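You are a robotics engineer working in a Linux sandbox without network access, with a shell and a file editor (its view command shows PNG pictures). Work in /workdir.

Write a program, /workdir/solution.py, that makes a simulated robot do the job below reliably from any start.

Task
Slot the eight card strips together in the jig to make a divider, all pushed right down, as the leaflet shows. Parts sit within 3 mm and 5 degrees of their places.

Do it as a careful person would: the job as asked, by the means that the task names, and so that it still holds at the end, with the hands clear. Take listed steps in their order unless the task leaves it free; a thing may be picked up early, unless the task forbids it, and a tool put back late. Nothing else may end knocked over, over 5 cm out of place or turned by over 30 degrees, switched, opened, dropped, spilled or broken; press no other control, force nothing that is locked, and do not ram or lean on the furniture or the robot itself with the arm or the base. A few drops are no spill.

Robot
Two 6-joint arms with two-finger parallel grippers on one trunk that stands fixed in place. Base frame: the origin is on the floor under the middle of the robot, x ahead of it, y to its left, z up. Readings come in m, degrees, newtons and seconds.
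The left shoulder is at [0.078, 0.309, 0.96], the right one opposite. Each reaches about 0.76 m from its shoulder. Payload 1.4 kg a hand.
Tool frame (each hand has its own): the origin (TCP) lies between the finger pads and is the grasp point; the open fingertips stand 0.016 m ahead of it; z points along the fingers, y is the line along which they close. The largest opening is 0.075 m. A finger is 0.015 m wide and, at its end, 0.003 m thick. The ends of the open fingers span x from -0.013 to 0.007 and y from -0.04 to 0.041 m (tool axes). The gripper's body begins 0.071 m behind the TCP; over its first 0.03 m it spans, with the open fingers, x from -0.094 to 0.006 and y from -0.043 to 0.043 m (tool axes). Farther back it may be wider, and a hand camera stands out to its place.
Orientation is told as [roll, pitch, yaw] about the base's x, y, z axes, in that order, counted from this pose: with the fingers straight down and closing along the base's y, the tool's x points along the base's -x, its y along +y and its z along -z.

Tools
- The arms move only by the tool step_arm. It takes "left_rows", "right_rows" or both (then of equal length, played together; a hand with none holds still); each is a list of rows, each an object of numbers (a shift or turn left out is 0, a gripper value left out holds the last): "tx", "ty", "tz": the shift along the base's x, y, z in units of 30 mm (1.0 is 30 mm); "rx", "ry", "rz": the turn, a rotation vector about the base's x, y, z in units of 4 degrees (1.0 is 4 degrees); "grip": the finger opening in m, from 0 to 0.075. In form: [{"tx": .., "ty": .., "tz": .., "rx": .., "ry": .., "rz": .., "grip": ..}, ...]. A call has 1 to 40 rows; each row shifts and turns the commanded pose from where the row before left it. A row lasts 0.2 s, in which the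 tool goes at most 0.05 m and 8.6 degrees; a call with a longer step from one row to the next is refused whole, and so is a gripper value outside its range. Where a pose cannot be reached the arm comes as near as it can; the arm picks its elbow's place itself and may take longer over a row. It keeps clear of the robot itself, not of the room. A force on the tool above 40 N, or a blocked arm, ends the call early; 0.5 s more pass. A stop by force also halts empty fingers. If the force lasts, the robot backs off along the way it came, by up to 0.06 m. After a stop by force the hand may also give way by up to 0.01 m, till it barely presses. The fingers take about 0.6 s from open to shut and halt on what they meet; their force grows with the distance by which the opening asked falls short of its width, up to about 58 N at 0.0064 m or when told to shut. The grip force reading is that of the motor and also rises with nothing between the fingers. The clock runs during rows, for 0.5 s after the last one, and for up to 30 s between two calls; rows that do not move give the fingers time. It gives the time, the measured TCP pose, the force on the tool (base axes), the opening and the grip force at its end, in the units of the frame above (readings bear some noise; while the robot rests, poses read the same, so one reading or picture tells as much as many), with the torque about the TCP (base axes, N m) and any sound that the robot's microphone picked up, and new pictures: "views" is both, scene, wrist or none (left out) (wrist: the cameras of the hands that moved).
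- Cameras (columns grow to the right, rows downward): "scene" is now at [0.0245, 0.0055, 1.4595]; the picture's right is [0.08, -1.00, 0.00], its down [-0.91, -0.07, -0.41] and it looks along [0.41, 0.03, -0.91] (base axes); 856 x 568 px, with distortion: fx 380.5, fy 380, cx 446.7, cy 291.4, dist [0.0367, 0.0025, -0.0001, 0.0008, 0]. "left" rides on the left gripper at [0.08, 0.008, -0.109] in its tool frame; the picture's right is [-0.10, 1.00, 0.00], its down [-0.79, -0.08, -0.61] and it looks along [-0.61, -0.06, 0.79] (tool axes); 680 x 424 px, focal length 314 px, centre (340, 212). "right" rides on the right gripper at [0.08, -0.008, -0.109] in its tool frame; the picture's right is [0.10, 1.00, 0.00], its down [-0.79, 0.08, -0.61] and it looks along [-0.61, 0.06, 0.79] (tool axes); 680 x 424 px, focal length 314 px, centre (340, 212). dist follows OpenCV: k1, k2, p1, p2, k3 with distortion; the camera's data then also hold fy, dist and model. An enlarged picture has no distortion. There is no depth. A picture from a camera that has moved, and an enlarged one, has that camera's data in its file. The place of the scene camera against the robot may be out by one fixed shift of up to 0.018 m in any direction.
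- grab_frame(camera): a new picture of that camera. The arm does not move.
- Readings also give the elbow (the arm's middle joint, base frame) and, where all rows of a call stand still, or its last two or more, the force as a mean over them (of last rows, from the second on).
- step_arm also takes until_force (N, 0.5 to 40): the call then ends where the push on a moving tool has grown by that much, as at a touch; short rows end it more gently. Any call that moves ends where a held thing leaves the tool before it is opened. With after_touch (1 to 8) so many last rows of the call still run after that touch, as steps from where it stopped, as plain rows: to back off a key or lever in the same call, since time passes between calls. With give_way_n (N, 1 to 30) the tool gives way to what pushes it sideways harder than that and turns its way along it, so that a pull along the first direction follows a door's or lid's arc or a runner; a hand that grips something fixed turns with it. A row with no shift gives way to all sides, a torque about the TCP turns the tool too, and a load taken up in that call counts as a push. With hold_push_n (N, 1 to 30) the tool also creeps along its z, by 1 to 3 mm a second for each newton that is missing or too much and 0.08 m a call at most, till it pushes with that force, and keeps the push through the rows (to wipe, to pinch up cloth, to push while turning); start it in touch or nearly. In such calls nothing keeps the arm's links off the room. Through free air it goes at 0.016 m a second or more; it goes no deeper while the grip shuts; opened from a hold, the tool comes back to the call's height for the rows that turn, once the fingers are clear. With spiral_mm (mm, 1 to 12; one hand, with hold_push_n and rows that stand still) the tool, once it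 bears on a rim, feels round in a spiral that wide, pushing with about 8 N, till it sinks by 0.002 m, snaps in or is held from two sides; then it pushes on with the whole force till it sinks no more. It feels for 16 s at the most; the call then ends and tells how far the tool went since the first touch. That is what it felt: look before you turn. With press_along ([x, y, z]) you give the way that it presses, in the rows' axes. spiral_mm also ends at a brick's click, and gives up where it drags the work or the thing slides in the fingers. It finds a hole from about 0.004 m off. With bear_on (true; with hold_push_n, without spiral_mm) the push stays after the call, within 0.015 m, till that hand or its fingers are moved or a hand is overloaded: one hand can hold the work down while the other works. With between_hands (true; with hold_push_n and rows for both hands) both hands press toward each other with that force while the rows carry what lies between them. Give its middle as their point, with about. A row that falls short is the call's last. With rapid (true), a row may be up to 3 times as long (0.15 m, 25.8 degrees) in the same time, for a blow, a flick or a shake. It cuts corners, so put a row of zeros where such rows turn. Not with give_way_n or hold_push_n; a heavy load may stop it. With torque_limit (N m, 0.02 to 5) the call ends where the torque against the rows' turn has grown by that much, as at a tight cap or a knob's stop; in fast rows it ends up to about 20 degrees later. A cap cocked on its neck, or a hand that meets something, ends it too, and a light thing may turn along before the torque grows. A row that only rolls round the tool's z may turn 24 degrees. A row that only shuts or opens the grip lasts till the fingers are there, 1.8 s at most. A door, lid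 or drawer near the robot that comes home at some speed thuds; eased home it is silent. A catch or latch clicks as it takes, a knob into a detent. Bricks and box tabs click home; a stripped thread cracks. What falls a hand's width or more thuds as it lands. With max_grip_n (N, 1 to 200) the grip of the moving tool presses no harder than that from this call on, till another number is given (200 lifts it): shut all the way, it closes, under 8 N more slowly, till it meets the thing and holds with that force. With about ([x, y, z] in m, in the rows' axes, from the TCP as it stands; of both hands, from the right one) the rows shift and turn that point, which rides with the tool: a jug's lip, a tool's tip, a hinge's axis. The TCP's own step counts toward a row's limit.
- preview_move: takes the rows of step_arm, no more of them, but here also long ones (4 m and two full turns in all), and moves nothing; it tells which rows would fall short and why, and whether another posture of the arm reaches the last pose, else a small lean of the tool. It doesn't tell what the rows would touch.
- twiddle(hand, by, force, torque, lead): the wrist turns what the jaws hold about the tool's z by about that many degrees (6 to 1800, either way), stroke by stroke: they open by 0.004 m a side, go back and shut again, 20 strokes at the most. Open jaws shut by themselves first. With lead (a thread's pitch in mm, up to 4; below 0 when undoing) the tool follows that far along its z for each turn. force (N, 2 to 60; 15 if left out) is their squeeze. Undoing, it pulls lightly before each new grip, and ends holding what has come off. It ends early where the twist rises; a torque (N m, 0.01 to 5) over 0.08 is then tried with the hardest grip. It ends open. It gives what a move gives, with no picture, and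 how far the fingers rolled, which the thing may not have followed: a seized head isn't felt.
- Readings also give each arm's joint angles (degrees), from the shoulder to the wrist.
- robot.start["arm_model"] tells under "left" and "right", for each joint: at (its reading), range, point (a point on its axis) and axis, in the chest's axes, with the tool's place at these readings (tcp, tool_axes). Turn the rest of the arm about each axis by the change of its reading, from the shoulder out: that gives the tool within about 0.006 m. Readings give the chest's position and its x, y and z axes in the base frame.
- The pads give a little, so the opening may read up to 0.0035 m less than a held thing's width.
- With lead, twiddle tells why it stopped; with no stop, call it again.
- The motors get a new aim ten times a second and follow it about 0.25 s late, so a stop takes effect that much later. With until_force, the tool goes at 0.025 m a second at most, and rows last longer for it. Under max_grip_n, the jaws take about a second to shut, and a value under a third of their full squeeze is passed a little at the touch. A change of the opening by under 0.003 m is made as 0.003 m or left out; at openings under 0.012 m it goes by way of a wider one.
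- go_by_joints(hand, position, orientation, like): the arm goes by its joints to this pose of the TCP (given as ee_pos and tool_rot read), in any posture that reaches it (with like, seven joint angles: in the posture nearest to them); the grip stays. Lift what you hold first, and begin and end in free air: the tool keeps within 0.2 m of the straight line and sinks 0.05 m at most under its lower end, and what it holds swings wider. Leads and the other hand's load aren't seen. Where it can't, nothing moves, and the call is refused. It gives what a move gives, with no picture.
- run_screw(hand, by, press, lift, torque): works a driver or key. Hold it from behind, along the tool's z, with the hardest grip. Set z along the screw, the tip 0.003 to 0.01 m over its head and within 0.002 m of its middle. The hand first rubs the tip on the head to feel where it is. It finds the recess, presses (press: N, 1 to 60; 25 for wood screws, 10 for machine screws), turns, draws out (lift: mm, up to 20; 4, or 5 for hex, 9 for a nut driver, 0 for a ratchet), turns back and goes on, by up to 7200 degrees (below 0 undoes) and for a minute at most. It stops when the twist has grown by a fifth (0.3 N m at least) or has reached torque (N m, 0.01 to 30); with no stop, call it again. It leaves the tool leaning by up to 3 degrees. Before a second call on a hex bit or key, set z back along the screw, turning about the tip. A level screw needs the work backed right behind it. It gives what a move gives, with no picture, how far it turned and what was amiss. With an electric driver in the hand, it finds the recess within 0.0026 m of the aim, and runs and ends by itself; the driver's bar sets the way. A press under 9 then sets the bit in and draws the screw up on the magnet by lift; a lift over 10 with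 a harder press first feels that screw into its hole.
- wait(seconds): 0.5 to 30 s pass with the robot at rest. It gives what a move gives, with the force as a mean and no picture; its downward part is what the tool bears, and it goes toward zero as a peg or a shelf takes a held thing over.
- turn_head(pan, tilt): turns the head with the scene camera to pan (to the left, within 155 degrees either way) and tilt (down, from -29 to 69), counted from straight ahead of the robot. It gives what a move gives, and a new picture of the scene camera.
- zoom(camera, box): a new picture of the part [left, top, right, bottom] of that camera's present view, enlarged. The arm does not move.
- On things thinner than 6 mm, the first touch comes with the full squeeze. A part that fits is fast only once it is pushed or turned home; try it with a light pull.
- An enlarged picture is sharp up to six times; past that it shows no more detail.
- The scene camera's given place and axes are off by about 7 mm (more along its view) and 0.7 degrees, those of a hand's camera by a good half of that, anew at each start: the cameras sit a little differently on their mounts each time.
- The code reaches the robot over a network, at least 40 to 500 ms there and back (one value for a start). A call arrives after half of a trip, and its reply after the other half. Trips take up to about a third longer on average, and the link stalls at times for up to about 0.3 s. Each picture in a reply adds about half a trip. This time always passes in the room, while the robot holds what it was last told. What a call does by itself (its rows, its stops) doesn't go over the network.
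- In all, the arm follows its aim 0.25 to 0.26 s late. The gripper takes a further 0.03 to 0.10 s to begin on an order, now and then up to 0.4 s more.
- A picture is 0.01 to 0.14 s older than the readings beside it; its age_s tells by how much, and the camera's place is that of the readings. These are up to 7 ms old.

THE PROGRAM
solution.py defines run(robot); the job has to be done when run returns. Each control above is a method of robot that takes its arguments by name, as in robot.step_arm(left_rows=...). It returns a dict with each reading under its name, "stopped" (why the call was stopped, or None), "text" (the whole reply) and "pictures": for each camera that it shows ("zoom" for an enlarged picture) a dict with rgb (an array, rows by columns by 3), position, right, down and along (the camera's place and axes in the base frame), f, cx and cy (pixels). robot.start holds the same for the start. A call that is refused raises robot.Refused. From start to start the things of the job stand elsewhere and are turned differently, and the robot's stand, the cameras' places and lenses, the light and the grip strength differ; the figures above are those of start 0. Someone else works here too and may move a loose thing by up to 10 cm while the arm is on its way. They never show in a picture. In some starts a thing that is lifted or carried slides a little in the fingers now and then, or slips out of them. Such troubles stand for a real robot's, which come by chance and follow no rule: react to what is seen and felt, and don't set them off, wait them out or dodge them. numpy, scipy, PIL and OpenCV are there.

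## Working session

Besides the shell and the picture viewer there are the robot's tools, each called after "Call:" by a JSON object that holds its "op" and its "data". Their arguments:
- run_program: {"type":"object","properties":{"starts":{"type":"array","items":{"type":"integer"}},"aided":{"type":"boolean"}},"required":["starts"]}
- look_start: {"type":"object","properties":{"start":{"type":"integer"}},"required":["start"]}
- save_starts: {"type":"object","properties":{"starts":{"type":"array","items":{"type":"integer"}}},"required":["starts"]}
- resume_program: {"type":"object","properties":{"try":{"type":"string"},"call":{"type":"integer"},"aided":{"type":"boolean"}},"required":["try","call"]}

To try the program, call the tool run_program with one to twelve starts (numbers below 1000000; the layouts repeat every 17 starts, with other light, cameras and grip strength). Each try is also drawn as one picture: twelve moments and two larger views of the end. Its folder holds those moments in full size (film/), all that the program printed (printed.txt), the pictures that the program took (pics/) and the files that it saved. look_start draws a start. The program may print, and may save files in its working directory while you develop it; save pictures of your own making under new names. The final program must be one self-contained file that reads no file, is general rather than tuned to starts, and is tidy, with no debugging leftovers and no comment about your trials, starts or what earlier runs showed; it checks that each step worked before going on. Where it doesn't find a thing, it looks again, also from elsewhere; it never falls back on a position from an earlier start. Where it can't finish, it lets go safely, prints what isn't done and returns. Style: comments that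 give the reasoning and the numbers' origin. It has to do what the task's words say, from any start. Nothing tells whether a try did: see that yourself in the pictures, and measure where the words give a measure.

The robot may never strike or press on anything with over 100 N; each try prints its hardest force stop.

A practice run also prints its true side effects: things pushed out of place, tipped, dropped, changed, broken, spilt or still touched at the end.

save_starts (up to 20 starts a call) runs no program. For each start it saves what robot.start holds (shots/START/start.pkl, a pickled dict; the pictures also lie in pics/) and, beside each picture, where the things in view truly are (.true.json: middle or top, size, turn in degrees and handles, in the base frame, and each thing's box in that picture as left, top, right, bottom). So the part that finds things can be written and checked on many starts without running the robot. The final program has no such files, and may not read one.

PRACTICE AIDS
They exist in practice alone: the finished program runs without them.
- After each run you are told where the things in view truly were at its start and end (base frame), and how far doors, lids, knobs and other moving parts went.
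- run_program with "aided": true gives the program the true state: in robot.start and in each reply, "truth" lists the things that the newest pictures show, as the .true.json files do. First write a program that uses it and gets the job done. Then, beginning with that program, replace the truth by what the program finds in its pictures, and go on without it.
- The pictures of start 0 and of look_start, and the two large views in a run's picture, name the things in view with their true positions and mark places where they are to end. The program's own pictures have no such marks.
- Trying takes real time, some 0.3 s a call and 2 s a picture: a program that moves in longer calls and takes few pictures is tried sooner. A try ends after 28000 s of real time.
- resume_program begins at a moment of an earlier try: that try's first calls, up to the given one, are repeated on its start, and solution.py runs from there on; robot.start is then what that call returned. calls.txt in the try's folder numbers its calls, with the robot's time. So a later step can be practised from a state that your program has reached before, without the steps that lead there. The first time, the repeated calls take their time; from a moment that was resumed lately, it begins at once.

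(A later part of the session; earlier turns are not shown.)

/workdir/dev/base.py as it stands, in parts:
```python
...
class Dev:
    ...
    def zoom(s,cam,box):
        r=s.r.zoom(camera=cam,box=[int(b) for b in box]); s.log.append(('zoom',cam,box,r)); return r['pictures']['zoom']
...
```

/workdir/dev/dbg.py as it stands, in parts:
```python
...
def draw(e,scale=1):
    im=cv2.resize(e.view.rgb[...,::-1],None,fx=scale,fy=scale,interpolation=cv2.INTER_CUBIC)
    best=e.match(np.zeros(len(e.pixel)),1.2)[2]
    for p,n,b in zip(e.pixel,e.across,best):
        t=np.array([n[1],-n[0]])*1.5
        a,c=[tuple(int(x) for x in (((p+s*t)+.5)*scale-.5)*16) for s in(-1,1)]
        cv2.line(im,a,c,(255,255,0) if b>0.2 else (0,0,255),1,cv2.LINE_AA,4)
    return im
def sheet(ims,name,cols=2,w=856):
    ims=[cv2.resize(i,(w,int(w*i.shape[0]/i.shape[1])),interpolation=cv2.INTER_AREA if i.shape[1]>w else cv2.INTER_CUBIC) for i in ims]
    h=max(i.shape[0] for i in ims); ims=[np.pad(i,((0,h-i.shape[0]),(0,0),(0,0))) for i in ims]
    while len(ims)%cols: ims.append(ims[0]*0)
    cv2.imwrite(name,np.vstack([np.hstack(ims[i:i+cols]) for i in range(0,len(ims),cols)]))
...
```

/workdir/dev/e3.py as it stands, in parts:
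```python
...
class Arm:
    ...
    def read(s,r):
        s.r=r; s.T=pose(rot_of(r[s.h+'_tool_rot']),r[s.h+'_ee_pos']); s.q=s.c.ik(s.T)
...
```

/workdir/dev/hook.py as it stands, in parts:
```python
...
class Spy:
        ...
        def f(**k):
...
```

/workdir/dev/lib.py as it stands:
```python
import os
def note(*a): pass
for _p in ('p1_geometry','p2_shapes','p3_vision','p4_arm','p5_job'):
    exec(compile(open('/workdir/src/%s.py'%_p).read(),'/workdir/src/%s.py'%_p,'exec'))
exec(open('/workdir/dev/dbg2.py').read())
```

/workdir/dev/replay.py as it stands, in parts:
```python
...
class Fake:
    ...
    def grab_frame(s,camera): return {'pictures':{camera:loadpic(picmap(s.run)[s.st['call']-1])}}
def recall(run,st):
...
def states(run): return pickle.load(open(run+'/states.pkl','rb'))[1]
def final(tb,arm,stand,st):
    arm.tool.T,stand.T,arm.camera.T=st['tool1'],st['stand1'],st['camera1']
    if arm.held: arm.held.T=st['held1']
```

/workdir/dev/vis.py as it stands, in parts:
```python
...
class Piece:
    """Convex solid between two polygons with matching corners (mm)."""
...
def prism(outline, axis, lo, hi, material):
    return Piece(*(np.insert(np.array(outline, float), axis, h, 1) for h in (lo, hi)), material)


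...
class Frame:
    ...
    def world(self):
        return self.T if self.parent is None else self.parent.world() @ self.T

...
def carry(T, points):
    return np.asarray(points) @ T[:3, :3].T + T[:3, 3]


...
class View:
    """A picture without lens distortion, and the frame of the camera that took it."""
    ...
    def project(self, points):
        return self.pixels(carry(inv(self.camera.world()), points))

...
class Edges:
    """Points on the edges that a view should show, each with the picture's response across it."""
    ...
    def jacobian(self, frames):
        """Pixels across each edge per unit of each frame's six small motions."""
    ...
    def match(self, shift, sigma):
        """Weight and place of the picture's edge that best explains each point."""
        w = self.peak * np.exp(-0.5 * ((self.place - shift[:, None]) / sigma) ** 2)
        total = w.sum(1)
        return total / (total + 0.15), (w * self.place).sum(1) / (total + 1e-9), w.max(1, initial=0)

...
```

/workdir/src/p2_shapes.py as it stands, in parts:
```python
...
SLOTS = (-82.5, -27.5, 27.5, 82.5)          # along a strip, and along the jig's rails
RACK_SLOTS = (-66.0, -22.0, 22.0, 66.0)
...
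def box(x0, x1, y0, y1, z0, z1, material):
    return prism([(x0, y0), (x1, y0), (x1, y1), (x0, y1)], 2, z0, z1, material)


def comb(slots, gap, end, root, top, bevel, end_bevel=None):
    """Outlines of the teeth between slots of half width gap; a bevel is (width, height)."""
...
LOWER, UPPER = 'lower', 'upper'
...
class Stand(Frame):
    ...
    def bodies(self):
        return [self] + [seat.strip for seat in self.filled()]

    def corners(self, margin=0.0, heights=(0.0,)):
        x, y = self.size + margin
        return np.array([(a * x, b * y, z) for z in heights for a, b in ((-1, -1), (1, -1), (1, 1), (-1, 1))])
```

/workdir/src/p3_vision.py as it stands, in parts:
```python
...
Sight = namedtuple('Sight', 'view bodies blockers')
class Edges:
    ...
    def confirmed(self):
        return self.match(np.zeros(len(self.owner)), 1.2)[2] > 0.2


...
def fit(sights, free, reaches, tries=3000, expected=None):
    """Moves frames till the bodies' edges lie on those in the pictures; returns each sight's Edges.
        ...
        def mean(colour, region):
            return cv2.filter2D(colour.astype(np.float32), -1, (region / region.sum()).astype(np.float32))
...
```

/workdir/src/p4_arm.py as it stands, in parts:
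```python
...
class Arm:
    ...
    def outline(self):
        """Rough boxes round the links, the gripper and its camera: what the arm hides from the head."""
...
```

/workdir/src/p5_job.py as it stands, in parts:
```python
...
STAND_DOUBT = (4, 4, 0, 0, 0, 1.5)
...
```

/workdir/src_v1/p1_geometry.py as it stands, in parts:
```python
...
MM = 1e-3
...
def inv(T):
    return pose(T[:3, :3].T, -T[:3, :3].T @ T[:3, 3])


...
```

```bash
cd /workdir; grep -n "" runs/015_start21/log.txt | sed -n '140,249p' | cut -d: -f2- | cut -c1-215
```

```text
[229 468]   down 11 [[-2.0,-1.6,15.7],[-2.0,-1.6,14.2]] [-1.4 -0.6 -0.4]
[230 472]   down -10 [[-1.5,-1.1,1.4],[-1.5,-0.1,0.1]] [-0.6 -0.4  1.6]
[232 472] look 54 r jig 0.89(788)/0.82(1132) o0.55 dtool -0.7 0.1 0.9 -0.0 0.2 -0.1 | ds [-0.6,-0.3] -0.0 | held 0.96(73)/0.59(22) 0.1 0.0 0.5 0.2 0.1 -0.1  e(-2 -1 -1 t-1)  T 
[232 472]   miss [[-1.4,-1.3,2.3],[-1.4,-0.8,1.9]]
[237 479] look 55 r jig 0.88(800)/0.86(1234) o0.56 dtool 1.4 -0.5 -0.9 -0.1 -0.1 -0.2 | ds [0.1,0.0] 0.0 | loose 1.00(72)/1.00(26)  T 
[237 479]   miss [[0.8,-0.1,2.3],[0.8,0.1,2.7]]
[237 479] plan upper 0.4 0 0 lean 10 offset 0
[240 484] look 56 r grey 0.95(512)/0.98(938) o0.99 dtool -0.6 0.5 0.7 0.1 -0.1 0.1 | ds [0.0,0.0] -0.0 | loose 1.00(73)/0.97(132) 
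[242 490]   settle 1 -0.1 1.7 2.6 0.0 -0.3 -0.1
[244 490] look 57 r grey 0.91(535)/0.98(868) o0.99 dtool 0.0 -0.5 -0.1 -0.0 -0.2 -0.0 | ds [-0.0,0.0] 0.0 | loose 0.93(91)/0.95(102) 
[245 494]   settle 1 0.2 0.5 0.1 -0.1 -0.0 -0.0
[247 494] look 58 r grey 0.92(537)/0.98(868) o0.98 dtool -0.0 -0.1 -0.0 0.0 -0.0 0.1 | ds [0.0,-0.0] -0.0 | loose 0.91(93)/0.95(102) 
[248 496] gripped 0.0012 [-0.4 -1.   0.1] err [ 0.66 -0.46  0.7  -1.63  0.83 -0.57] [-18.8,-13.5,-0.0]
[252 505] look 59 r jig 0.82(549)/0.86(1290) o0.54 dtool 1.0 0.5 0.5 0.0 0.4 -0.0 | ds [-0.0,-0.0] 0.0 | held 0.87(76)/0.92(213) -0.1 0.2 -2.0 -0.1 0.0 0.1  e(-1 0 0 t-1)  T (0 33 93 y-8 t180)
[252 505] shown 0 True
[255 512] look 60 r jig 0.88(718)/0.89(1485) o0.57 dtool 1.0 0.3 0.4 -0.1 0.3 -0.1 | ds [-0.0,-0.0] 0.0 | held 0.93(76)/0.90(96) -0.4 -0.3 1.5 -0.0 0.5 0.0  e(-0 -1 -1 t-1)  T (-30 -2 78 y-90 t180)
[257 520]   settle 2 0.3 -0.7 -3.9 -0.2 0.4 -0.0
[259 520] look 61 r jig 0.87(766)/0.89(1446) o0.52 dtool -1.5 1.0 -0.4 -0.3 0.1 0.1 | ds [0.4,0.1] -0.0 | held 0.94(80)/0.94(94) -0.8 -0.0 1.3 0.1 0.3 0.0  e(1 -2 -2 t-1) | loose 0.88(374)/0.90(592)  T (-29 2 57 y-9
[259 520]   miss [[2.6,-0.1,58.2],[2.6,0.5,61.0]]
[261 526]   settle 2 -0.4 0.0 0.5 -0.1 -0.2 0.0
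[263 526] look 62 r jig 0.90(750)/0.89(1471) o0.52 dtool 0.6 -0.3 0.4 -0.0 0.0 -0.1 | ds [0.1,-0.0] -0.0 | held 0.94(80)/0.94(96) -0.4 0.1 0.7 0.1 0.1 -0.0  e(1 -2 -3 t1) | loose 0.89(383)/0.90(624)  T (-29 -1 61 y-
[263 526]   miss [[0.1,0.6,64.5],[0.1,0.2,64.2]]
[264 533]   down 40 [[-1.3,-0.1,45.2],[-1.3,-0.3,43.5]] [ 0.5 -0.1  0.5]
[265 538]   down 11 [[-1.3,-2.1,33.9],[-1.3,-1.9,31.2]] [ 0.2 -0.2  4.3]
[266 542]   down 1 [[-3.2,-2.2,30.9],[-3.2,-2.1,27.1]] [2.5 0.1 7.3]
[270 553] look 63 r jig 0.82(502)/0.85(1278) o0.51 dtool 0.9 0.8 1.1 -0.0 0.2 -0.2 | ds [-0.2,-0.0] -0.0 | held 0.87(77)/0.78(216) -1.2 0.4 -3.0 -0.0 1.5 -0.0  e(-1 -0 -0 t-0)  T (3 27 100 y-9 t180)
[270 553] shown 0 True
[273 560] look 64 r jig 0.89(709)/0.86(1477) o0.53 dtool 0.3 0.3 1.1 -0.1 0.4 0.0 | ds [-0.0,-0.0] -0.0 | held 0.94(77)/0.89(96) -0.4 -0.3 1.3 -0.1 0.5 -0.0  e(1 -1 -2 t0)  T (-28 -3 85 y-90 t179)
[274 565]   settle 1 0.4 0.1 -1.8 -0.1 0.2 -0.1
[276 565] look 65 r jig 0.89(749)/0.86(1468) o0.51 dtool -0.5 0.1 -0.2 -0.2 -0.0 -0.1 | ds [0.3,0.1] 0.0 | held 0.94(80)/0.96(93) -0.2 -0.0 1.3 0.0 0.3 0.1  e(2 -1 -3 t0) | loose 0.88(391)/0.86(621)  T (-28 -2 59 y-
[276 565]   miss [[0.7,0.2,61.1],[0.7,-0.1,62.7]]
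[277 572]   down 40 [[0.2,0.7,41.7],[0.2,0.9,40.9]] [0.8 0.6 0.5]
[278 577]   down 11 [[-0.9,-2.0,33.3],[-0.9,-1.1,30.8]] [2.1 1.2 4.6]
[279 580]   down 1 [[-3.0,-2.3,29.9],[-3.0,-1.9,25.8]] [-1.1 -1.8  5. ]
[283 591] look 66 r jig 0.81(526)/0.85(1274) o0.49 dtool -1.4 0.7 0.1 -0.1 -0.4 -0.3 | ds [0.3,0.1] -0.0 | held 0.90(80)/0.76(212) -1.5 0.3 -0.2 0.2 2.6 -0.1  e(-0 -2 -3 t-1)  T (3 27 94 y-9 t179)
[283 591] shown 0 True
[286 598] look 67 r jig 0.90(710)/0.87(1450) o0.51 dtool -0.7 0.1 1.0 -0.1 -0.1 0.0 | ds [0.1,-0.0] -0.0 | held 0.94(78)/0.88(94) -0.3 -0.3 0.6 -0.2 0.3 0.1  e(2 -2 -3 t0)  T (-29 -1 81 y-90 t179)
[290 610]   settle 4 0.5 0.3 2.1 0.4 -0.2 0.0
[292 610] look 68 r jig 0.92(713)/0.87(1466) o0.51 dtool -0.2 0.7 0.0 -0.1 0.3 -0.0 | ds [-0.4,-0.0] 0.0 | held 0.95(78)/0.94(93) -0.4 0.0 0.2 0.0 0.0 -0.0  e(1 -1 -3 t1) | loose 0.92(397)/0.88(617)  T (-27 -2 62 y-
[292 610]   miss [[-0.5,-1.1,65.1],[-0.5,-1.0,65.1]]
[293 616]   down 40 [[-0.8,-0.3,42.9],[-0.8,-0.4,41.9]] [ 0.1 -0.4  0. ]
[294 621]   down 11 [[-2.6,-2.2,30.2],[-2.6,-1.5,27.9]] [2.3 1.3 6.5]
[295 625]   down 1 [[-0.9,-0.9,4.3],[-1.0,-1.0,3.7]] [ 0.6  1.5 -0.1]
[296 627]   down -10 [[-1.7,-1.1,3.9],[-1.7,-1.1,2.6]] [-1.   0.1  3.5]
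[298 627] look 69 r jig 0.84(851)/0.87(1361) o0.54 dtool -1.6 -0.3 1.1 0.0 0.2 0.1 | ds [0.9,0.0] -0.0 | held 0.95(78)/0.97(62) -0.3 -0.3 1.4 -0.2 0.6 -0.1  ERR(3 -2 -5 t-0)  T 
[298 627]   miss [[1.1,-0.7,4.9],[1.1,-0.8,6.3]]
[299 632]   down -25 [[1.6,-2.5,4.1],[1.6,-1.7,3.5]] [-3.  -2.1  9.4]
[301 632] look 70 r jig 0.85(860)/0.91(1359) o0.87 dtool 0.9 -1.1 1.3 0.2 0.0 -0.2 | ds [-0.2,0.0] -0.0 | held 0.92(79)/0.97(66) -0.6 -0.0 0.5 -0.1 0.1 -0.0  ERR(2 -1 -5 t0)  T 
[301 632]   miss [[1.3,-1.1,5.4],[1.3,-0.9,5.3]]
[305 645] SLID 169 212 -0.3 -0.1 -1.0 -0.2 0.8 0.1
[305 645] look 71 r jig 0.77(491)/0.79(1293) o0.51 dtool 1.9 -0.7 1.5 0.4 0.3 0.1 | ds [-0.8,-0.1] 0.0 | held 0.93(72)/0.79(213) 0.7 0.7 -7.0 0.0 0.8 0.2  e(-1 2 2 t-0)  T (-1 -81 0 y0 t2)(-0 -26 0 y0 t2)(-1 84 0 y0
[305 645] shown 0 True
[308 653]   tool 1758/0.90 1764/0.91
[308 653] look 72 r jig 0.91(671)/0.79(1463) o0.52 dtool -0.9 0.1 0.9 0.0 -0.0 0.1 | ds [-0.1,-0.0] 0.0 | held 0.95(76)/0.87(94) -0.3 -0.4 2.1 0.0 0.7 -0.0  e(-1 -1 -0 t0)  T (-1 -81 0 y0 t2)(-0 -26 0 y0 t2)(-1 84 0
[309 658]   settle 1 0.0 -0.7 -2.5 -0.2 0.1 -0.0
[311 658] look 73 r jig 0.92(683)/0.85(1471) o0.51 dtool -0.4 0.5 -0.3 -0.2 0.2 -0.0 | ds [0.3,0.0] -0.0 | held 0.95(77)/0.92(91) -0.5 -0.1 1.3 0.1 0.3 0.0  e(-0 -1 -2 t0) | loose 0.92(393)/0.84(630)  T (-1 -81 0 y0
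[311 658]   miss [[1.3,0.7,60.2],[1.3,0.6,62.2]]
[312 665]   down 40 [[-0.1,-1.4,42.8],[-0.1,-1.5,42.1]] [-0.6  0.3 -0.3]
[313 670]   down 11 [[-0.3,-1.4,15.0],[-0.3,-1.0,14.0]] [0.4 0.2 0.6]
[314 673]   down -10 [[0.5,-0.9,3.5],[0.5,0.1,3.1]] [0.3 0.  3.7]
[316 673] look 74 r jig 0.78(860)/0.87(1370) o0.67 dtool -0.9 0.4 1.3 0.2 0.0 0.2 | ds [0.5,0.1] -0.0 | held 0.95(76)/0.97(67) -0.4 -0.2 0.9 -0.1 0.0 0.0  e(1 -1 -3 t1)  T (-28 1 2 y-90 t178)
[316 673]   miss [[2.3,-1.7,5.5],[2.3,0.1,5.3]]
[317 678]   down -25 [[0.9,-4.0,2.6],[0.9,-1.4,1.7]] [-1.5 -0.8  9.2]
[319 678] look 75 r jig 0.74(872)/0.81(1370) o0.75 dtool -0.2 -1.3 1.0 -0.1 -0.2 -0.2 | ds [0.2,0.1] 0.1 | held 0.96(76)/0.94(66) -0.5 -0.1 1.5 -0.0 0.5 -0.0  ERR(1 -2 -4 t1)  T 
[319 678]   miss [[1.9,-2.0,4.4],[1.9,-0.3,4.4]]
[320 686] TROUBLE a strip does not go down in the jig stand
[324 694] find jig [np.float64(0.71), np.float64(0.68), np.float64(0.0), np.float64(-0.08), np.float64(-0.11)] (np.float64(0.908955223880597), 670) 0.7410071942446043
[325 694] find blue [np.float64(0.54), np.float64(0.55), np.float64(0.03), np.float64(0.02), np.float64(-0.04)] (np.float64(0.932285368802902), 827) 0.9887640449438202
[326 694] find grey [np.float64(0.57), np.float64(0.54), np.float64(-0.05), np.float64(-0.08), np.float64(-0.1)] (np.float64(0.9734299516908212), 828) 0.9815950920245399
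[326 694] census jig ['0.96', '0.90', '0.92', '0.89', '0.39', '0.11', '0.98', '0.96']
[326 694] census blue ['0.20', '0.20', '0.20', '0.12']
[326 694] census grey ['0.23', '0.01', '0.00', '0.97']
[326 694] survey jig [455.2,-10.0] 97.1 0.92; blue [467.5,287.3] 31.5 0.93; grey [447.1,-274.9] -0.1 0.97;
[329 706] look 76 r jig 0.92(656)/0.92(1454) o0.76 dtool 0.9 -1.2 -0.9 -0.0 -0.1 0.1 | ds [-0.0,0.1] 0.0 | held 0.94(78)/0.92(92) -0.1 0.3 -1.1 0.3 -0.5 -0.2  e(-1 -1 -1 t-1)  T (-30 -0 77 y-90 t180)
[330 710]   settle 1 -0.3 0.1 -1.0 -0.0 0.1 0.1
[332 710] look 77 r jig 0.89(718)/0.90(1452) o0.52 dtool -0.3 0.4 -0.4 0.1 0.1 0.1 | ds [-0.5,-0.0] -0.0 | held 0.95(78)/0.95(91) 0.2 0.1 -0.7 0.1 -0.1 -0.0  e(-0 -0 -1 t1) | loose 0.89(400)/0.90(612)  T (-27 0 60 y
[332 710]   miss [[0.0,-0.9,60.7],[0.0,-0.5,60.8]]
[333 716]   down 40 [[-0.4,-0.4,43.3],[-0.4,-0.6,42.4]] [-0.9 -1.7 -1.1]
[334 721]   down 11 [[-0.0,-0.7,13.9],[-0.0,-0.6,13.3]] [ 1.3  0.  -0.1]
[335 724]   down -10 [[-0.7,-1.2,1.5],[-0.7,-0.9,-0.1]] [-1.9 -1.1  1.8]
[337 724] look 78 r jig 0.91(851)/0.92(1370) o0.86 dtool 0.7 -0.4 0.1 -0.0 -0.3 -0.1 | ds [0.4,0.2] 0.0 | held 0.92(78)/0.95(65) 0.1 0.1 -0.3 -0.0 0.0 0.1  e(-0 -0 -0 t-1)  T 
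[337 724]   miss [[-1.2,-0.8,1.7],[-1.2,-0.5,-0.6]]
[342 732] look 79 r jig 0.90(801)/0.92(1492) o0.89 dtool -0.1 0.0 -0.6 0.0 0.2 -0.0 | ds [-0.0,0.1] 0.0 | loose 0.99(72)/0.98(88)  T 
[342 732]   miss [[-1.0,-0.6,-0.8],[-1.0,-0.5,-1.0]]
[342 732] plan upper 0.2 0 0 lean 10 offset 0
[345 736] look 80 r grey 0.93(443)/0.96(856) o0.95 dtool -0.5 0.9 0.6 0.1 -0.2 0.0 | ds [0.0,0.0] -0.0 | loose 0.99(74)/0.95(128) 
[348 745]   settle 2 0.7 0.2 1.8 0.0 -0.2 -0.1
[350 745] look 81 r grey 0.88(536)/0.95(769) o0.88 dtool 0.1 -0.4 -0.2 0.0 0.0 0.0 | ds [-0.0,0.0] -0.0 | loose 0.94(93)/0.98(104) 
[351 747] gripped 0.0012 [-0.8 -0.9  0.8] err [ 0.56 -0.41  0.41 -1.19  0.73 -0.6 ] [-19.0,-12.9,-0.7]
[355 757] look 82 r jig 0.87(611)/0.91(1328) o0.78 dtool 0.3 -1.7 -0.7 0.3 -0.0 0.0 | ds [-0.1,-0.0] 0.0 | held 0.87(76)/0.81(213) 1.7 0.3 -1.0 0.1 0.3 0.1  e(-1 -0 -1 t-0)  T (-2 34 92 y-8 t180)
[355 757] shown 0 True
[358 764] look 83 r jig 0.89(720)/0.92(1602) o0.84 dtool 1.1 -0.3 -1.3 0.4 -0.1 0.1 | ds [0.1,0.0] 0.0 | held 0.85(78)/0.93(104) -1.2 -0.2 -0.2 -0.2 -0.4 -0.0  e(-2 0 1 t-0)  T (-84 3 75 y-90 t180)
[359 768]   settle 1 0.4 -1.0 1.5 0.2 -0.2 -0.1
[361 768] look 84 r jig 0.91(736)/0.90(1608) o0.51 dtool 0.0 0.2 0.1 0.1 -0.1 0.0 | ds [-0.4,-0.1] -0.0 | held 0.87(78)/0.96(103) 0.1 0.1 0.3 0.1 -0.0 -0.0  e(-2 -0 1 t-0) | loose 0.90(313)/0.91(694)  T (-83 1 66 y-
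[361 768]   miss [[-1.0,0.7,65.3],[-1.0,0.6,64.3]]
[362 774]   down 40 [[-0.8,-0.6,42.8],[-0.8,-0.7,42.1]] [2.  0.  0.3]
[363 779]   down 11 [[0.2,0.1,10.0],[0.2,0.1,10.7]] [1.9 0.6 0. ]
[364 783]   down -10 [[0.0,0.1,-0.3],[0.0,-0.2,-0.6]] [-1.4 -1.1  2.8]
[366 783] look 85 r jig 0.84(656)/0.91(1501) o0.53 dtool 1.0 0.2 -0.4 0.0 -0.1 0.1 | ds [-0.7,-0.2] -0.1 | held 0.92(76)/0.97(68) -0.7 -0.3 0.6 -0.3 -0.0 0.1  e(-3 0 0 t-0)  T 
[366 783]   miss [[-1.0,-0.3,0.1],[-1.0,0.4,-0.4]]
[371 790] look 86 r jig 0.92(744)/0.93(1659) o0.56 dtool 0.4 -0.6 -0.5 0.0 -0.0 -0.2 | ds [-0.0,0.0] -0.0 | loose 1.00(78)/0.95(83)  T 
[371 790]   miss [[0.1,-0.2,-0.0],[0.1,-0.1,-0.1]]
[374 798] find jig [np.float64(0.77), np.float64(0.74), np.float64(0.03), np.float64(-0.08), np.float64(-0.1)] (np.float64(0.862012987012987), 616) 0.5579710144927537
[375 798] find blue [np.float64(0.56), np.float64(0.53), np.float64(0.02), np.float64(0.02), np.float64(-0.03)] (np.float64(0.9298669891172914), 827) 0.9887640449438202
[376 798] find grey [np.float64(0.58), np.float64(-0.03), np.float64(-0.05), np.float64(0.49), np.float64(-0.09)] (np.float64(0.9771428571428571), 875) 0.9828571428571429
[376 798] census jig ['0.98', '0.97', '0.96', '0.94', '0.97', '0.98', '0.98', '0.97']
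[376 798] census blue ['0.19', '0.19', '0.19', '0.12']
[376 798] census grey ['0.21', '0.01', '0.01', '0.00']
[376 798] survey jig [454.0,-9.9] 97.1 0.93; blue [467.5,287.3] 31.5 0.93; grey [447.1,-274.9] -0.1 0.98;
[376 798] final [array([0.87, 0.45]), array([1.07, 0.57]), array([1.31, 0.83]), array([1.45, 0.92]), array([-0.24, -0.24]), array([-0.53, -0.14]), array([-0.14,  0.17]), array([0.03, 0.07])]
```

```bash
cd /workdir; sed -n '172,211p' runs/015_start26/log.txt | sed 's/np.float64//g' | cut -c1-225; python - <<'E'
exec(open('dev/replay.py').read())
ims=[]
for run,n in (('runs/015_start18',9),('runs/015_start33',1),('runs/015_start27',1)):
    st=[s for s in states(run) if s['n']==n][0]
    tb,arm,stand,loose,far=recall(run,st); head=tb.zoom(stand)
    e=fit([Sight(head,stand.bodies(),arm.outline()+arm.fingers)],{stand:STAND_DOUBT},(30,8,4))[0]
    c=head.project(carry(stand.T,stand.corners())); c=c[c[:,1].argmax()].astype(int)
    im=draw(e,4); raw=cv2.resize(head.rgb[...,::-1],None,fx=4,fy=4,interpolation=cv2.INTER_CUBIC)
    x0,y0=max(c[0]-70,0)*4,max(min(c[1]-80,head.size[1]-100),0)*4
    ims+=[raw[y0:y0+400,x0:x0+560],im[y0:y0+400,x0:x0+560]]
sheet([ims[i] for i in (0,2,4,1,3,5)],'view/a.png',3,560)
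E
```

```text
[289 596] look 64 r grey 0.93(499)/0.96(847) o0.89 dtool -0.7 1.6 0.8 -0.2 0.0 0.0 | ds [0.0,0.1] 0.0 | loose 1.00(74)/0.99(122) 
[292 604]   settle 2 1.0 -0.3 -1.0 -0.1 -0.2 -0.2
[294 604] look 65 r grey 0.88(535)/0.97(760) o0.89 dtool 0.4 0.1 -0.3 -0.0 -0.1 -0.0 | ds [-0.0,0.1] 0.0 | loose 0.95(91)/1.00(103) 
[295 606] gripped 0.001 [-0.7 -0.3 -1. ] err [ 1.07 -0.23 -0.06  0.38  1.58 -1.14] [19.2,1.5,-2.4]
[299 615]   tool 1696/0.83 1721/0.85
[299 615] look 66 r jig 0.87(582)/0.89(1191) o0.52 dtool 1.3 -4.6 -0.1 1.1 0.1 0.2 | ds [0.1,-0.0] 0.0 | held 0.86(77)/0.91(207) 4.1 0.3 -3.3 0.1 0.7 0.2  e(-0 1 1 t-1)  T (-8 -28 92 y-15 t180)
[299 615] shown 0 True
[302 622]   tool 1936/0.81 1994/0.89
[302 622] look 67 r jig 0.89(689)/0.91(1453) o0.52 dtool 1.2 -1.5 -3.2 1.5 0.0 0.4 | ds [-0.0,0.0] -0.0 | held 0.92(72)/0.92(97) -0.3 -0.7 -1.9 -0.9 -1.1 -0.1  ERR(-5 2 7 t-1)  T (82 -6 81 y-90 t179)
[303 627]   settle 1 -0.2 -0.6 2.3 0.3 -0.2 -0.1
[305 627] look 68 r jig 0.90(679)/0.91(1328) o0.52 dtool 0.8 -0.1 0.2 0.1 0.0 -0.1 | ds [0.0,0.0] 0.0 | held 0.99(72)/0.88(93) 0.8 -0.2 -0.3 -0.2 -0.2 -0.1  ERR(-6 3 7 t-1) | loose 0.93(269)/0.95(481)  T (81 -4 72 y89 t180)
[305 627]   miss [[-1.3,1.2,66.0],[-1.3,0.3,64.3]]
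[306 633]   down 40 [[-0.6,0.6,41.3],[-0.6,0.6,41.3]] [0.5 0.2 0.6]
[307 638]   down 11 [[-0.5,1.7,22.4],[-0.5,1.7,20.7]] [1.2 0.  2.7]
[308 641]   down 1 [[-1.0,1.1,21.7],[-1.0,1.1,19.0]] [-2.  -0.4  4.5]
[312 651] look 69 r jig 0.88(558)/0.88(1096) o0.52 dtool 0.8 -3.2 0.3 0.7 -0.4 0.0 | ds [1.0,0.2] -0.0 | held 0.89(76)/0.88(205) -0.6 0.9 2.3 1.1 1.5 0.1  e(1 -0 1 t0)  T (1 -43 98 y-15 t179)
[312 651] shown 0 True
[315 658] look 70 r jig 0.91(691)/0.89(1316) o0.55 dtool -0.8 -0.3 -1.9 1.0 -0.4 0.4 | ds [-0.2,-0.0] 0.0 | held 0.89(73)/0.93(95) -0.1 -0.5 -1.7 -0.7 -0.9 -0.0  ERR(-3 1 6 t-0)  T (78 -5 78 y-90 t179)
[316 663]   settle 1 0.8 0.6 0.6 -0.0 -0.2 -0.0
[318 663] look 71 r jig 0.95(685)/0.90(1313) o0.50 dtool 1.2 -0.0 -1.2 0.2 0.3 -0.0 | ds [-0.7,-0.2] 0.0 | held 0.96(75)/0.96(93) -0.1 -0.4 -0.2 -0.4 -0.3 -0.1  ERR(-5 1 6 t1) | loose 0.93(275)/0.95(476)  T (81 -2 68 y89 t179
[318 663]   miss [[-2.7,0.5,62.6],[-2.7,0.0,61.7]]
[320 670]   settle 2 -0.5 -1.1 -2.3 -0.3 0.4 -0.0
[322 670] look 72 r jig 0.91(700)/0.90(1299) o0.49 dtool 0.7 -0.4 -0.9 0.1 0.2 -0.0 | ds [0.0,0.0] 0.0 | held 0.95(76)/0.94(93) 0.0 -0.2 -0.1 -0.2 -0.1 -0.0  ERR(-6 2 7 t0) | loose 0.95(282)/0.96(458)  T (82 -6 66 y89 t179)
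[322 670]   miss [[0.8,2.0,58.8],[0.8,1.7,60.4]]
[323 675]   settle 1 -0.2 -0.5 -1.2 -0.1 0.1 -0.1
[324 679]   down 40 [[-2.0,-0.3,44.4],[-2.0,-0.3,43.0]] [ 1.2  0.6 -0.4]
[325 684]   down 11 [[-2.3,-0.5,17.7],[-2.3,-0.2,14.6]] [-0.9 -0.8 -0.3]
[326 687]   down -10 [[-2.8,1.0,-0.2],[-2.9,0.9,-3.3]] [-0.3 -0.1  0.7]
[328 687] look 73 r jig 0.83(682)/0.85(1258) o0.53 dtool 3.1 1.6 -0.3 -0.0 0.2 0.1 | ds [-0.7,-0.2] -0.1 | held 0.90(77)/0.89(56) 0.0 -0.5 2.6 -0.2 0.8 0.1  ERR(-9 1 6 t1)  T (82 -1 6 y-90 t179)
[328 687]   miss [[-6.3,0.4,0.8],[-6.3,1.1,1.0]]
[333 694] look 74 r jig 0.85(755)/0.90(1375) o0.51 dtool 0.1 0.1 -0.8 0.1 0.2 0.1 | ds [0.2,0.0] -0.0 | loose 0.99(78)/0.94(63)  T 
[333 694]   miss [[-1.9,0.1,-1.2],[-1.9,0.5,-3.8]]
[336 702] find jig [(0.53), (0.5), (0.08), (-0.02), (-0.09)] ((0.7831932773109244), 595) 0.5038759689922481
[337 702] find blue [(0.53), (0.5), (0.03), (0.02), (-0.01)] ((0.981859410430839), 882) 0.9932432432432432
[338 702] find grey [(0.72), (-0.02), (-0.04), (0.63), (-0.04)] ((0.9678530424799081), 871) 0.9806451612903225
[338 702] census jig ['0.98', '0.97', '0.93', '0.93', '0.99', '0.99', '0.98', '0.97']
[338 702] census blue ['0.02', '0.04', '0.03', '0.21']
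[338 702] census grey ['0.21', '0.02', '0.00', '0.06']
[338 702] survey jig [487.9,10.5] 105.2 0.91; blue [407.8,294.4] 8.3 0.98; grey [490.2,-237.4] -2.9 0.97;
[338 702] final [array([0.62, 0.48]), array([0.98, 0.62]), array([0.72, 0.82]), array([0.99, 0.78]), array([0.59, 0.13]), array([-0. , -0.2]), array([-0.25, -0.29]), array([-0.13, -0.04])]
```

View /workdir/view/a.png

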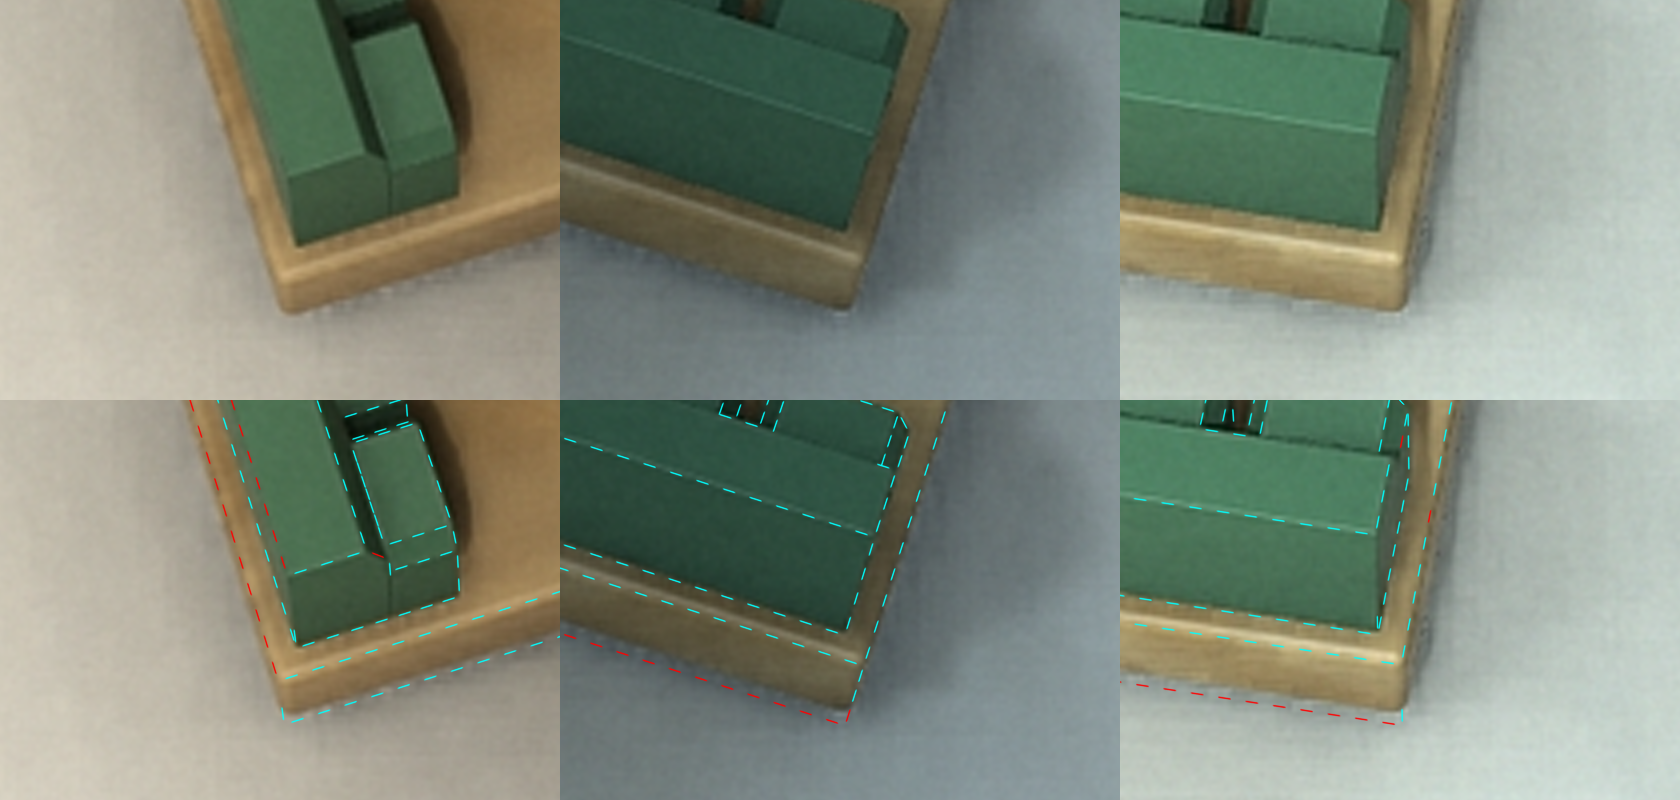

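```bash
cd /workdir; cat > dev/t_shape.py <<'E'
exec(open('dev/replay.py').read())
P0=dict(px=113.7,py=107.5,bx=113.7,by=107.5,bz=0.,pl=18.,wi=96.,wo=110.,wt=46.,wc=99.,wz=40.2,wl=103.8,ti=86.5,tt=40.,tg=1.7,tbw=2.15,tbh=4.2,
        hl=95.5,h=55.7,sd=28.7,sg=1.6,sbw=2.3,sbh=6.3,st=1.13,
        rx=109.7,ry=94.7,rbx=109.7,rby=94.7,rbz=0.,rt=7.8,fm=3.6,fz=8.1,cm=55.,cw=8.1,cg=1.83,cl=88.,ct=29.,cbw=2.,cbh=6.5)
if os.path.exists('dev/P2.json'): P0.update(json.load(open('dev/P2.json')))
def rect(x,y,z): return [(-x,-y,z),(x,-y,z),(x,y,z),(-x,y,z)]
def shapes(p):
    g=type('P',(),p); S={}
    pieces=[Piece(rect(g.bx,g.by,g.bz),rect(g.px,g.py,g.pl),'wood')]
    for s in(-1,1):
        pieces.append(prism([(g.wi*s,g.pl),(g.wo*s,g.pl),(g.wo*s,g.wt),(g.wc*s,g.wt),(g.wi*s,g.wz)],1,-g.wl,g.wl,'green'))
        pieces+=[prism(t,0,g.ti*s,g.wi*s,'green') for t in comb(SLOTS,g.tg,g.wl,g.pl,g.tt,(g.tbw,g.tbh))]
    S['jig']=pieces
    for felt in('blue','grey'):
        pieces=[Piece(rect(g.rbx,g.rby,g.rbz),rect(g.rx,g.ry,g.rt),'wood'),box(g.fm-g.rx,g.rx-g.fm,g.fm-g.ry,g.ry-g.fm,6.8,g.fz,felt)]
        for m in(-g.cm,g.cm): pieces+=[prism(t,0,m-g.cw,m+g.cw,'wood') for t in comb(RACK_SLOTS,g.cg,g.cl,g.rt,g.ct,(g.cbw,g.cbh))]
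        S[felt]=pieces
    root,x=g.h-g.sd,g.hl
    o=[[(-x,root),(x,root),(x,1),(x-1,0),(1-x,0),(-x,1)]]+comb(SLOTS,g.sg,x,root,g.h,(g.sbw,g.sbh),(1.2,2.3))
    for k in(LOWER,UPPER): S[k]=[prism([(u,z if k==LOWER else g.h-z) for u,z in a],1,-g.st,g.st,'card') for a in o]
    return S
def key(b): return b.kind if isinstance(b,Strip) else b.name if isinstance(b,Stand) else None
names=list(P0); FIX={'pl'} if 0 else set()
runs=sorted(glob.glob('runs/015_*'))+['runs/013_start2','runs/013_start8','runs/013_start5']
L=[(r,s) for r in runs if os.path.exists(r+'/states.pkl') for s in states(r) if 'tool1' in s][::7]
print(len(L))
for it in range(2):
    S=shapes(P0); E0={k:np.vstack([p.vertices[p.edges] for p in v]) for k,v in S.items()}
    dE={k:[] for k in S}
    for n in names:
        S1=shapes({**P0,n:P0[n]+.01})
        for k in S: dE[k].append((np.vstack([p.vertices[p.edges] for p in S1[k]])-E0[k])/.01)
    dE={k:np.array(v) for k,v in dE.items()}
    H=np.eye(len(names))/1.5**2; g=np.zeros(len(names)); tot=[]
    for run,st in L:
        tb,arm,stand,loose,far=recall(run,st); final(tb,arm,stand,st)
        for s in tb.stands.values():
            for b in s.bodies(): b.shape=S[key(b)]
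        if arm.held: arm.held.shape=S[key(arm.held)]
        hand=View(Fake(run,st).grab_frame(arm.name)['pictures'][arm.name],arm.camera); head=tb.zoom(stand); carried=arm.fingers+([arm.held] if arm.held else []); others=[s for s in tb.stands.values() if s is not stand]
        sights=[Sight(hand,stand.bodies(),carried+[arm.palm]+others),Sight(head,stand.bodies(),carried+arm.outline()+others)]
        free={stand:(4,4,1,.2,.2,1.5),arm.tool:(3,3,3,1,1,1),**{b:(.7,.5,.3,1,.2,.3) for b in stand.bodies()[1:]}}
        fit(sights,free,(6,4),0); sd=np.concatenate([np.r_[np.array(s[:3])*MM,np.radians(s[3:])] for s in free.values()])
        A=np.zeros((len(sd)+len(names),)*2); A[:len(sd),:len(sd)]=np.eye(len(sd)); b_=np.zeros(len(A))
        for sight in sights:
            e=Edges(sight,5,6.); w,place,best=e.match(np.zeros(len(e.owner)),1.5); tot.append((e.confirmed().mean() if len(w) else 0,(w*place**2).sum()/max(w.sum(),1)))
            if not len(w): continue
            C=e.view.camera.world(); p=carry(inv(C),e.points)
            grad=np.c_[e.across,-(e.across*p[:,:2]).sum(1)/p[:,2]]*(e.view.f/p[:,2:])@C[:3,:3].T
            Jp=np.zeros((len(w),len(names)))
            for k,body in enumerate(e.bodies):
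                i=np.flatnonzero(e.owner==k)
                if not len(i): continue
                W=body.world(); q=carry(inv(W),e.points[i]); EE=E0[key(body)]; a,d=EE[:,0],EE[:,1]-EE[:,0]
                s=np.clip(((q[:,None]-a)*d).sum(2)/(d*d).sum(1),0,1); dist=np.linalg.norm(a+s[...,None]*d-q[:,None],axis=2); j=dist.argmin(1); s=s[np.arange(len(i)),j]
                D=dE[key(body)][:,j]; D=D[:,:,0]*(1-s)[:,None]+D[:,:,1]*s[:,None]
                Jp[i]=np.einsum('pnk,nk->np',D,grad[i]@W[:3,:3])
            J=np.c_[e.jacobian(list(free))*sd,Jp]; w=w*.1
            A+=J.T@(J*w[:,None]); b_+=J.T@(w*place)
        n=len(sd); K=np.linalg.solve(A[:n,:n],A[:n,n:]); H+=A[n:,n:]-A[n:,:n]@K; g+=b_[n:]-K.T@b_[:n]
    x=np.linalg.solve(H,g); print('share, rms',np.mean(tot,0)**[1,.5])
    print(' '.join('%s %.2f(%+.2f±%.2f)'%(n,P0[n]+d*1.3,d*1.3,s) for n,d,s in zip(names,x,np.sqrt(np.diag(np.linalg.inv(H))))))
    for n,d in zip(names,x): P0[n]+=d*1.3
    json.dump(P0,open('dev/P2.json','w'))
E
time python dev/t_shape.py
```

```text
117
share, rms [0.92 0.58]
px 114.01(+0.31±0.04) py 107.88(+0.38±0.03) bx 113.06(-0.64±0.10) by 106.89(-0.61±0.10) bz 1.15(+1.15±0.29) pl 18.10(+0.10±0.10) wi 95.87(-0.13±0.03) wo 110.10(+0.10±0.03) wt 45.59(-0.41±0.09) wc 99.08(+0.08±0.03) wz 40.06(-0.14±0.11) wl 103.69(-0.11±0.04) ti 86.45(-0.05±0.03) tt 40.11(+0.11±0.09) tg 1.76(+0.06±0.04) tbw 2.06(-0.09±0.05) tbh 4.35(+0.15±0.14) hl 95.68(+0.18±0.04) h 55.59(-0.11±0.07) sd 28.51(-0.19±0.13) sg 1.39(-0.21±0.03) sbw 2.45(+0.15±0.05) sbh 6.62(+0.32±0.19) st 1.10(-0.03±0.01) rx 110.13(+0.43±0.04) ry 94.88(+0.18±0.04) rbx 109.96(+0.26±0.12) rby 94.82(+0.12±0.09) rbz 0.81(+0.81±0.30) rt 7.20(-0.60±0.10) fm 4.00(+0.40±0.03) fz 8.20(+0.10±0.11) cm 54.91(-0.09±0.03) cw 8.20(+0.10±0.02) cg 1.98(+0.15±0.07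) cl 87.80(-0.20±0.06) ct 28.63(-0.37±0.10) cbw 1.72(-0.28±0.07) cbh 5.22(-1.28±0.48)
share, rms [0.92 0.5 ]
px 113.97(-0.03±0.04) py 107.81(-0.07±0.03) bx 113.63(+0.57±0.11) by 107.49(+0.60±0.11) bz 2.95(+1.80±0.31) pl 18.04(-0.07±0.10) wi 95.85(-0.02±0.06) wo 110.07(-0.03±0.03) wt 45.73(+0.14±0.10) wc 98.69(-0.39±0.13) wz 40.00(-0.07±0.22) wl 103.73(+0.04±0.04) ti 86.43(-0.02±0.03) tt 40.02(-0.09±0.10) tg 1.76(-0.00±0.04) tbw 2.04(-0.02±0.05) tbh 4.34(-0.01±0.14) hl 95.72(+0.03±0.04) h 55.48(-0.12±0.07) sd 28.40(-0.11±0.14) sg 1.32(-0.07±0.03) sbw 2.52(+0.07±0.05) sbh 6.62(-0.00±0.19) st 1.11(+0.00±0.01) rx 110.07(-0.06±0.04) ry 94.85(-0.03±0.04) rbx 109.93(-0.02±0.13) rby 94.86(+0.04±0.09) rbz 0.12(-0.68±0.30) rt 6.48(-0.73±0.10) fm 3.93(-0.07±0.03) fz 7.69(-0.51±0.10) cm 54.99(+0.08±0.03) cw 8.31(+0.11±0.02) cg 2.12(+0.14±0.07) cl 87.86(+0.07±0.07) ct 28.31(-0.32±0.09) cbw 1.62(-0.10±0.07) cbh 5.68(+0.46±0.45)
real	1m22.042s
user	1m57.918s
sys	0m0.848s
```

```bash
cd /workdir; sed -i 's/g.ry-g.fm,6.8,g.fz/g.ry-g.fm,5.,g.fz/; s/\]\[::7\]/][3::6]/' dev/t_shape.py; time python dev/t_shape.py
```

```text
136
share, rms [0.92 0.51]
px 113.84(-0.14±0.03) py 107.77(-0.04±0.03) bx 113.47(-0.16±0.10) by 107.33(-0.16±0.10) bz 2.74(-0.21±0.29) pl 18.21(+0.17±0.09) wi 95.85(+0.01±0.03) wo 109.97(-0.10±0.03) wt 45.74(+0.02±0.09) wc 99.03(+0.34±0.03) wz 40.03(+0.03±0.10) wl 103.71(-0.03±0.04) ti 86.37(-0.07±0.03) tt 40.17(+0.15±0.09) tg 1.72(-0.03±0.04) tbw 2.09(+0.05±0.05) tbh 4.43(+0.09±0.13) hl 95.66(-0.06±0.03) h 55.47(-0.00±0.06) sd 28.30(-0.10±0.13) sg 1.29(-0.03±0.03) sbw 2.55(+0.03±0.04) sbh 6.75(+0.14±0.17) st 1.11(+0.00±0.01) rx 110.05(-0.02±0.05) ry 94.85(-0.00±0.04) rbx 109.88(-0.05±0.14) rby 94.78(-0.08±0.09) rbz 0.09(-0.03±0.32) rt 6.61(+0.13±0.11) fm 3.85(-0.07±0.03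) fz 7.82(+0.13±0.11) cm 55.00(+0.01±0.03) cw 8.23(-0.08±0.02) cg 1.88(-0.24±0.06) cl 87.99(+0.13±0.07) ct 28.29(-0.02±0.10) cbw 1.84(+0.22±0.06) cbh 5.97(+0.29±0.36)
share, rms [0.93 0.49]
px 113.86(+0.03±0.03) py 107.74(-0.04±0.03) bx 113.45(-0.01±0.10) by 107.31(-0.02±0.10) bz 2.81(+0.07±0.29) pl 18.24(+0.03±0.09) wi 95.80(-0.06±0.02) wo 110.00(+0.03±0.03) wt 45.76(+0.02±0.09) wc 99.00(-0.03±0.03) wz 40.27(+0.24±0.10) wl 103.67(-0.04±0.04) ti 86.38(+0.01±0.03) tt 40.26(+0.09±0.09) tg 1.72(-0.01±0.04) tbw 2.09(+0.00±0.05) tbh 4.45(+0.02±0.13) hl 95.66(-0.00±0.03) h 55.47(-0.01±0.06) sd 28.26(-0.03±0.13) sg 1.28(-0.01±0.03) sbw 2.56(+0.01±0.04) sbh 6.82(+0.07±0.17) st 1.11(+0.00±0.01) rx 110.06(+0.01±0.05) ry 94.85(-0.00±0.04) rbx 109.87(-0.01±0.14) rby 94.78(-0.01±0.09) rbz 0.09(+0.00±0.32) rt 6.64(+0.03±0.11) fm 3.87(+0.02±0.03) fz 7.86(+0.04±0.11) cm 55.00(-0.00±0.03) cw 8.25(+0.02±0.02) cg 1.82(-0.06±0.06) cl 88.01(+0.03±0.07) ct 28.34(+0.05±0.10) cbw 1.90(+0.07±0.07) cbh 5.87(-0.10±0.46)
real	1m37.466s
user	2m20.616s
sys	0m1.146s
```

```bash
cd /workdir; sed -n '108,153p' runs/015_start27/log.txt | sed 's/np.float64//g' | grep -v "find\|census" | cut -c1-225; grep -h "LOST" runs/015_start33/log.txt runs/015_start24/log.txt; grep find runs/015_start33/log.txt | tail -3 | sed 's/np.float64//g'
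```

```text
[166 342]   miss [[0.4,0.4,1.0],[0.4,0.3,1.2]]
[166 342] plan upper 2.2 3 1 lean 35 offset 0
[170 356] look 40 r grey 0.89(487)/0.99(1091) o0.98 dtool -0.2 -0.6 1.3 0.4 -0.5 0.2 | ds [0.0,0.1] 0.0 | loose 0.93(58)/1.00(99) 
[173 366]   settle 2 -0.7 -0.3 -1.5 0.1 0.2 0.1
[175 366] look 41 r grey 0.91(480)/0.99(1002) o0.96 dtool -1.0 -0.5 0.8 -0.1 -0.1 -0.3 | ds [-0.0,-0.0] -0.0 | loose 0.84(74)/1.00(73) 
[176 369] gripped 0.0011 [-0.9  0.6 -0.2] err [-1.16 -0.32 -0.23 -1.92 -0.46  2.54] [-7.0,-11.4,-0.8]
[180 380]   tool 1494/0.87 1497/0.88
[180 380] look 42 r jig 0.88(529)/0.95(929) o0.94 dtool -2.0 -1.2 -2.7 -0.9 -0.5 -0.4 | ds [-0.1,0.1] 0.0 | held 0.71(72)/0.84(174) 0.7 0.2 0.2 0.5 -0.5 -0.2  e(0 -0 -0 t-0)  T (22 22 90 y-51 t180)
[180 380] shown 0 True
[180 380] TROUBLE the right arm cannot reach the seat with this grip
[185 389] survey jig [478.5,76.7] 150.1 0.96; blue [514.1,344.8] 8.6 0.99; grey [452.9,-219.0] 165.4 0.98;
[188 401] look 43 r jig 0.90(509)/0.96(1315) o0.96 dtool -0.0 -0.4 -0.9 -0.1 0.2 0.3 | ds [0.0,-0.0] 0.0 | held 0.79(73)/0.87(161) -0.1 0.1 -0.6 -0.3 -0.3 0.1  e(1 1 -0 t0)  T (-85 2 83 y-90 t178)
[192 414]   settle 4 -0.4 -1.6 -4.7 -0.1 0.3 -0.2
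[194 414] look 44 r jig 0.89(551)/0.96(1220) o0.96 dtool -2.1 -1.0 -2.2 -0.1 0.4 0.0 | ds [-0.0,0.0] -0.0 | held 0.90(70)/0.78(160) 0.2 0.1 0.2 -0.0 -0.2 0.0  e(1 1 0 t0) | loose 0.93(435)/0.95(574)  T (-81 3 56 y89 t179)
[194 414]   miss [[3.6,-1.0,55.3],[3.6,-1.3,56.5]]
[194 414] TROUBLE the right arm cannot reach along its way
[200 426] survey jig [478.6,76.7] 150.1 0.96; blue [514.1,344.8] 8.6 0.98; grey [452.9,-219.0] 165.4 0.98;
[200 426] TROUBLE the right arm cannot reach the seat with this grip
[204 426] survey jig [478.5,76.7] 150.1 0.96; blue [514.1,344.8] 8.6 0.98; grey [452.9,-219.0] 165.4 0.98;
[204 426] TROUBLE the right arm cannot reach the seat with this grip
[208 426] survey jig [478.5,76.7] 150.1 0.96; blue [514.1,344.8] 8.6 0.99; grey [452.9,-219.0] 165.4 0.98;
[208 426] TROUBLE the right arm cannot reach the seat with this grip
[31 70] LOST 7 0.68(290) o0.30
[48 102] LOST 10 0.65(295) o0.29
[82 177] LOST 17 0.82(510) o0.33
[96 204] LOST 19 0.81(452) o0.33
[353 729] find jig [(0.1), (0.07), (0.01), (-0.08), (-0.11)] ((0.7318681318681318), 455) 0.46153846153846156
[354 729] find jig [(0.1), (0.07), (0.01), (-0.08), (-0.11)] ((0.7274725274725274), 455) 0.4519230769230769
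[355 729] find jig [(0.1), (0.07), (0.01), (-0.08), (-0.11)] ((0.03804347826086957), 552) 0.020618556701030927
```

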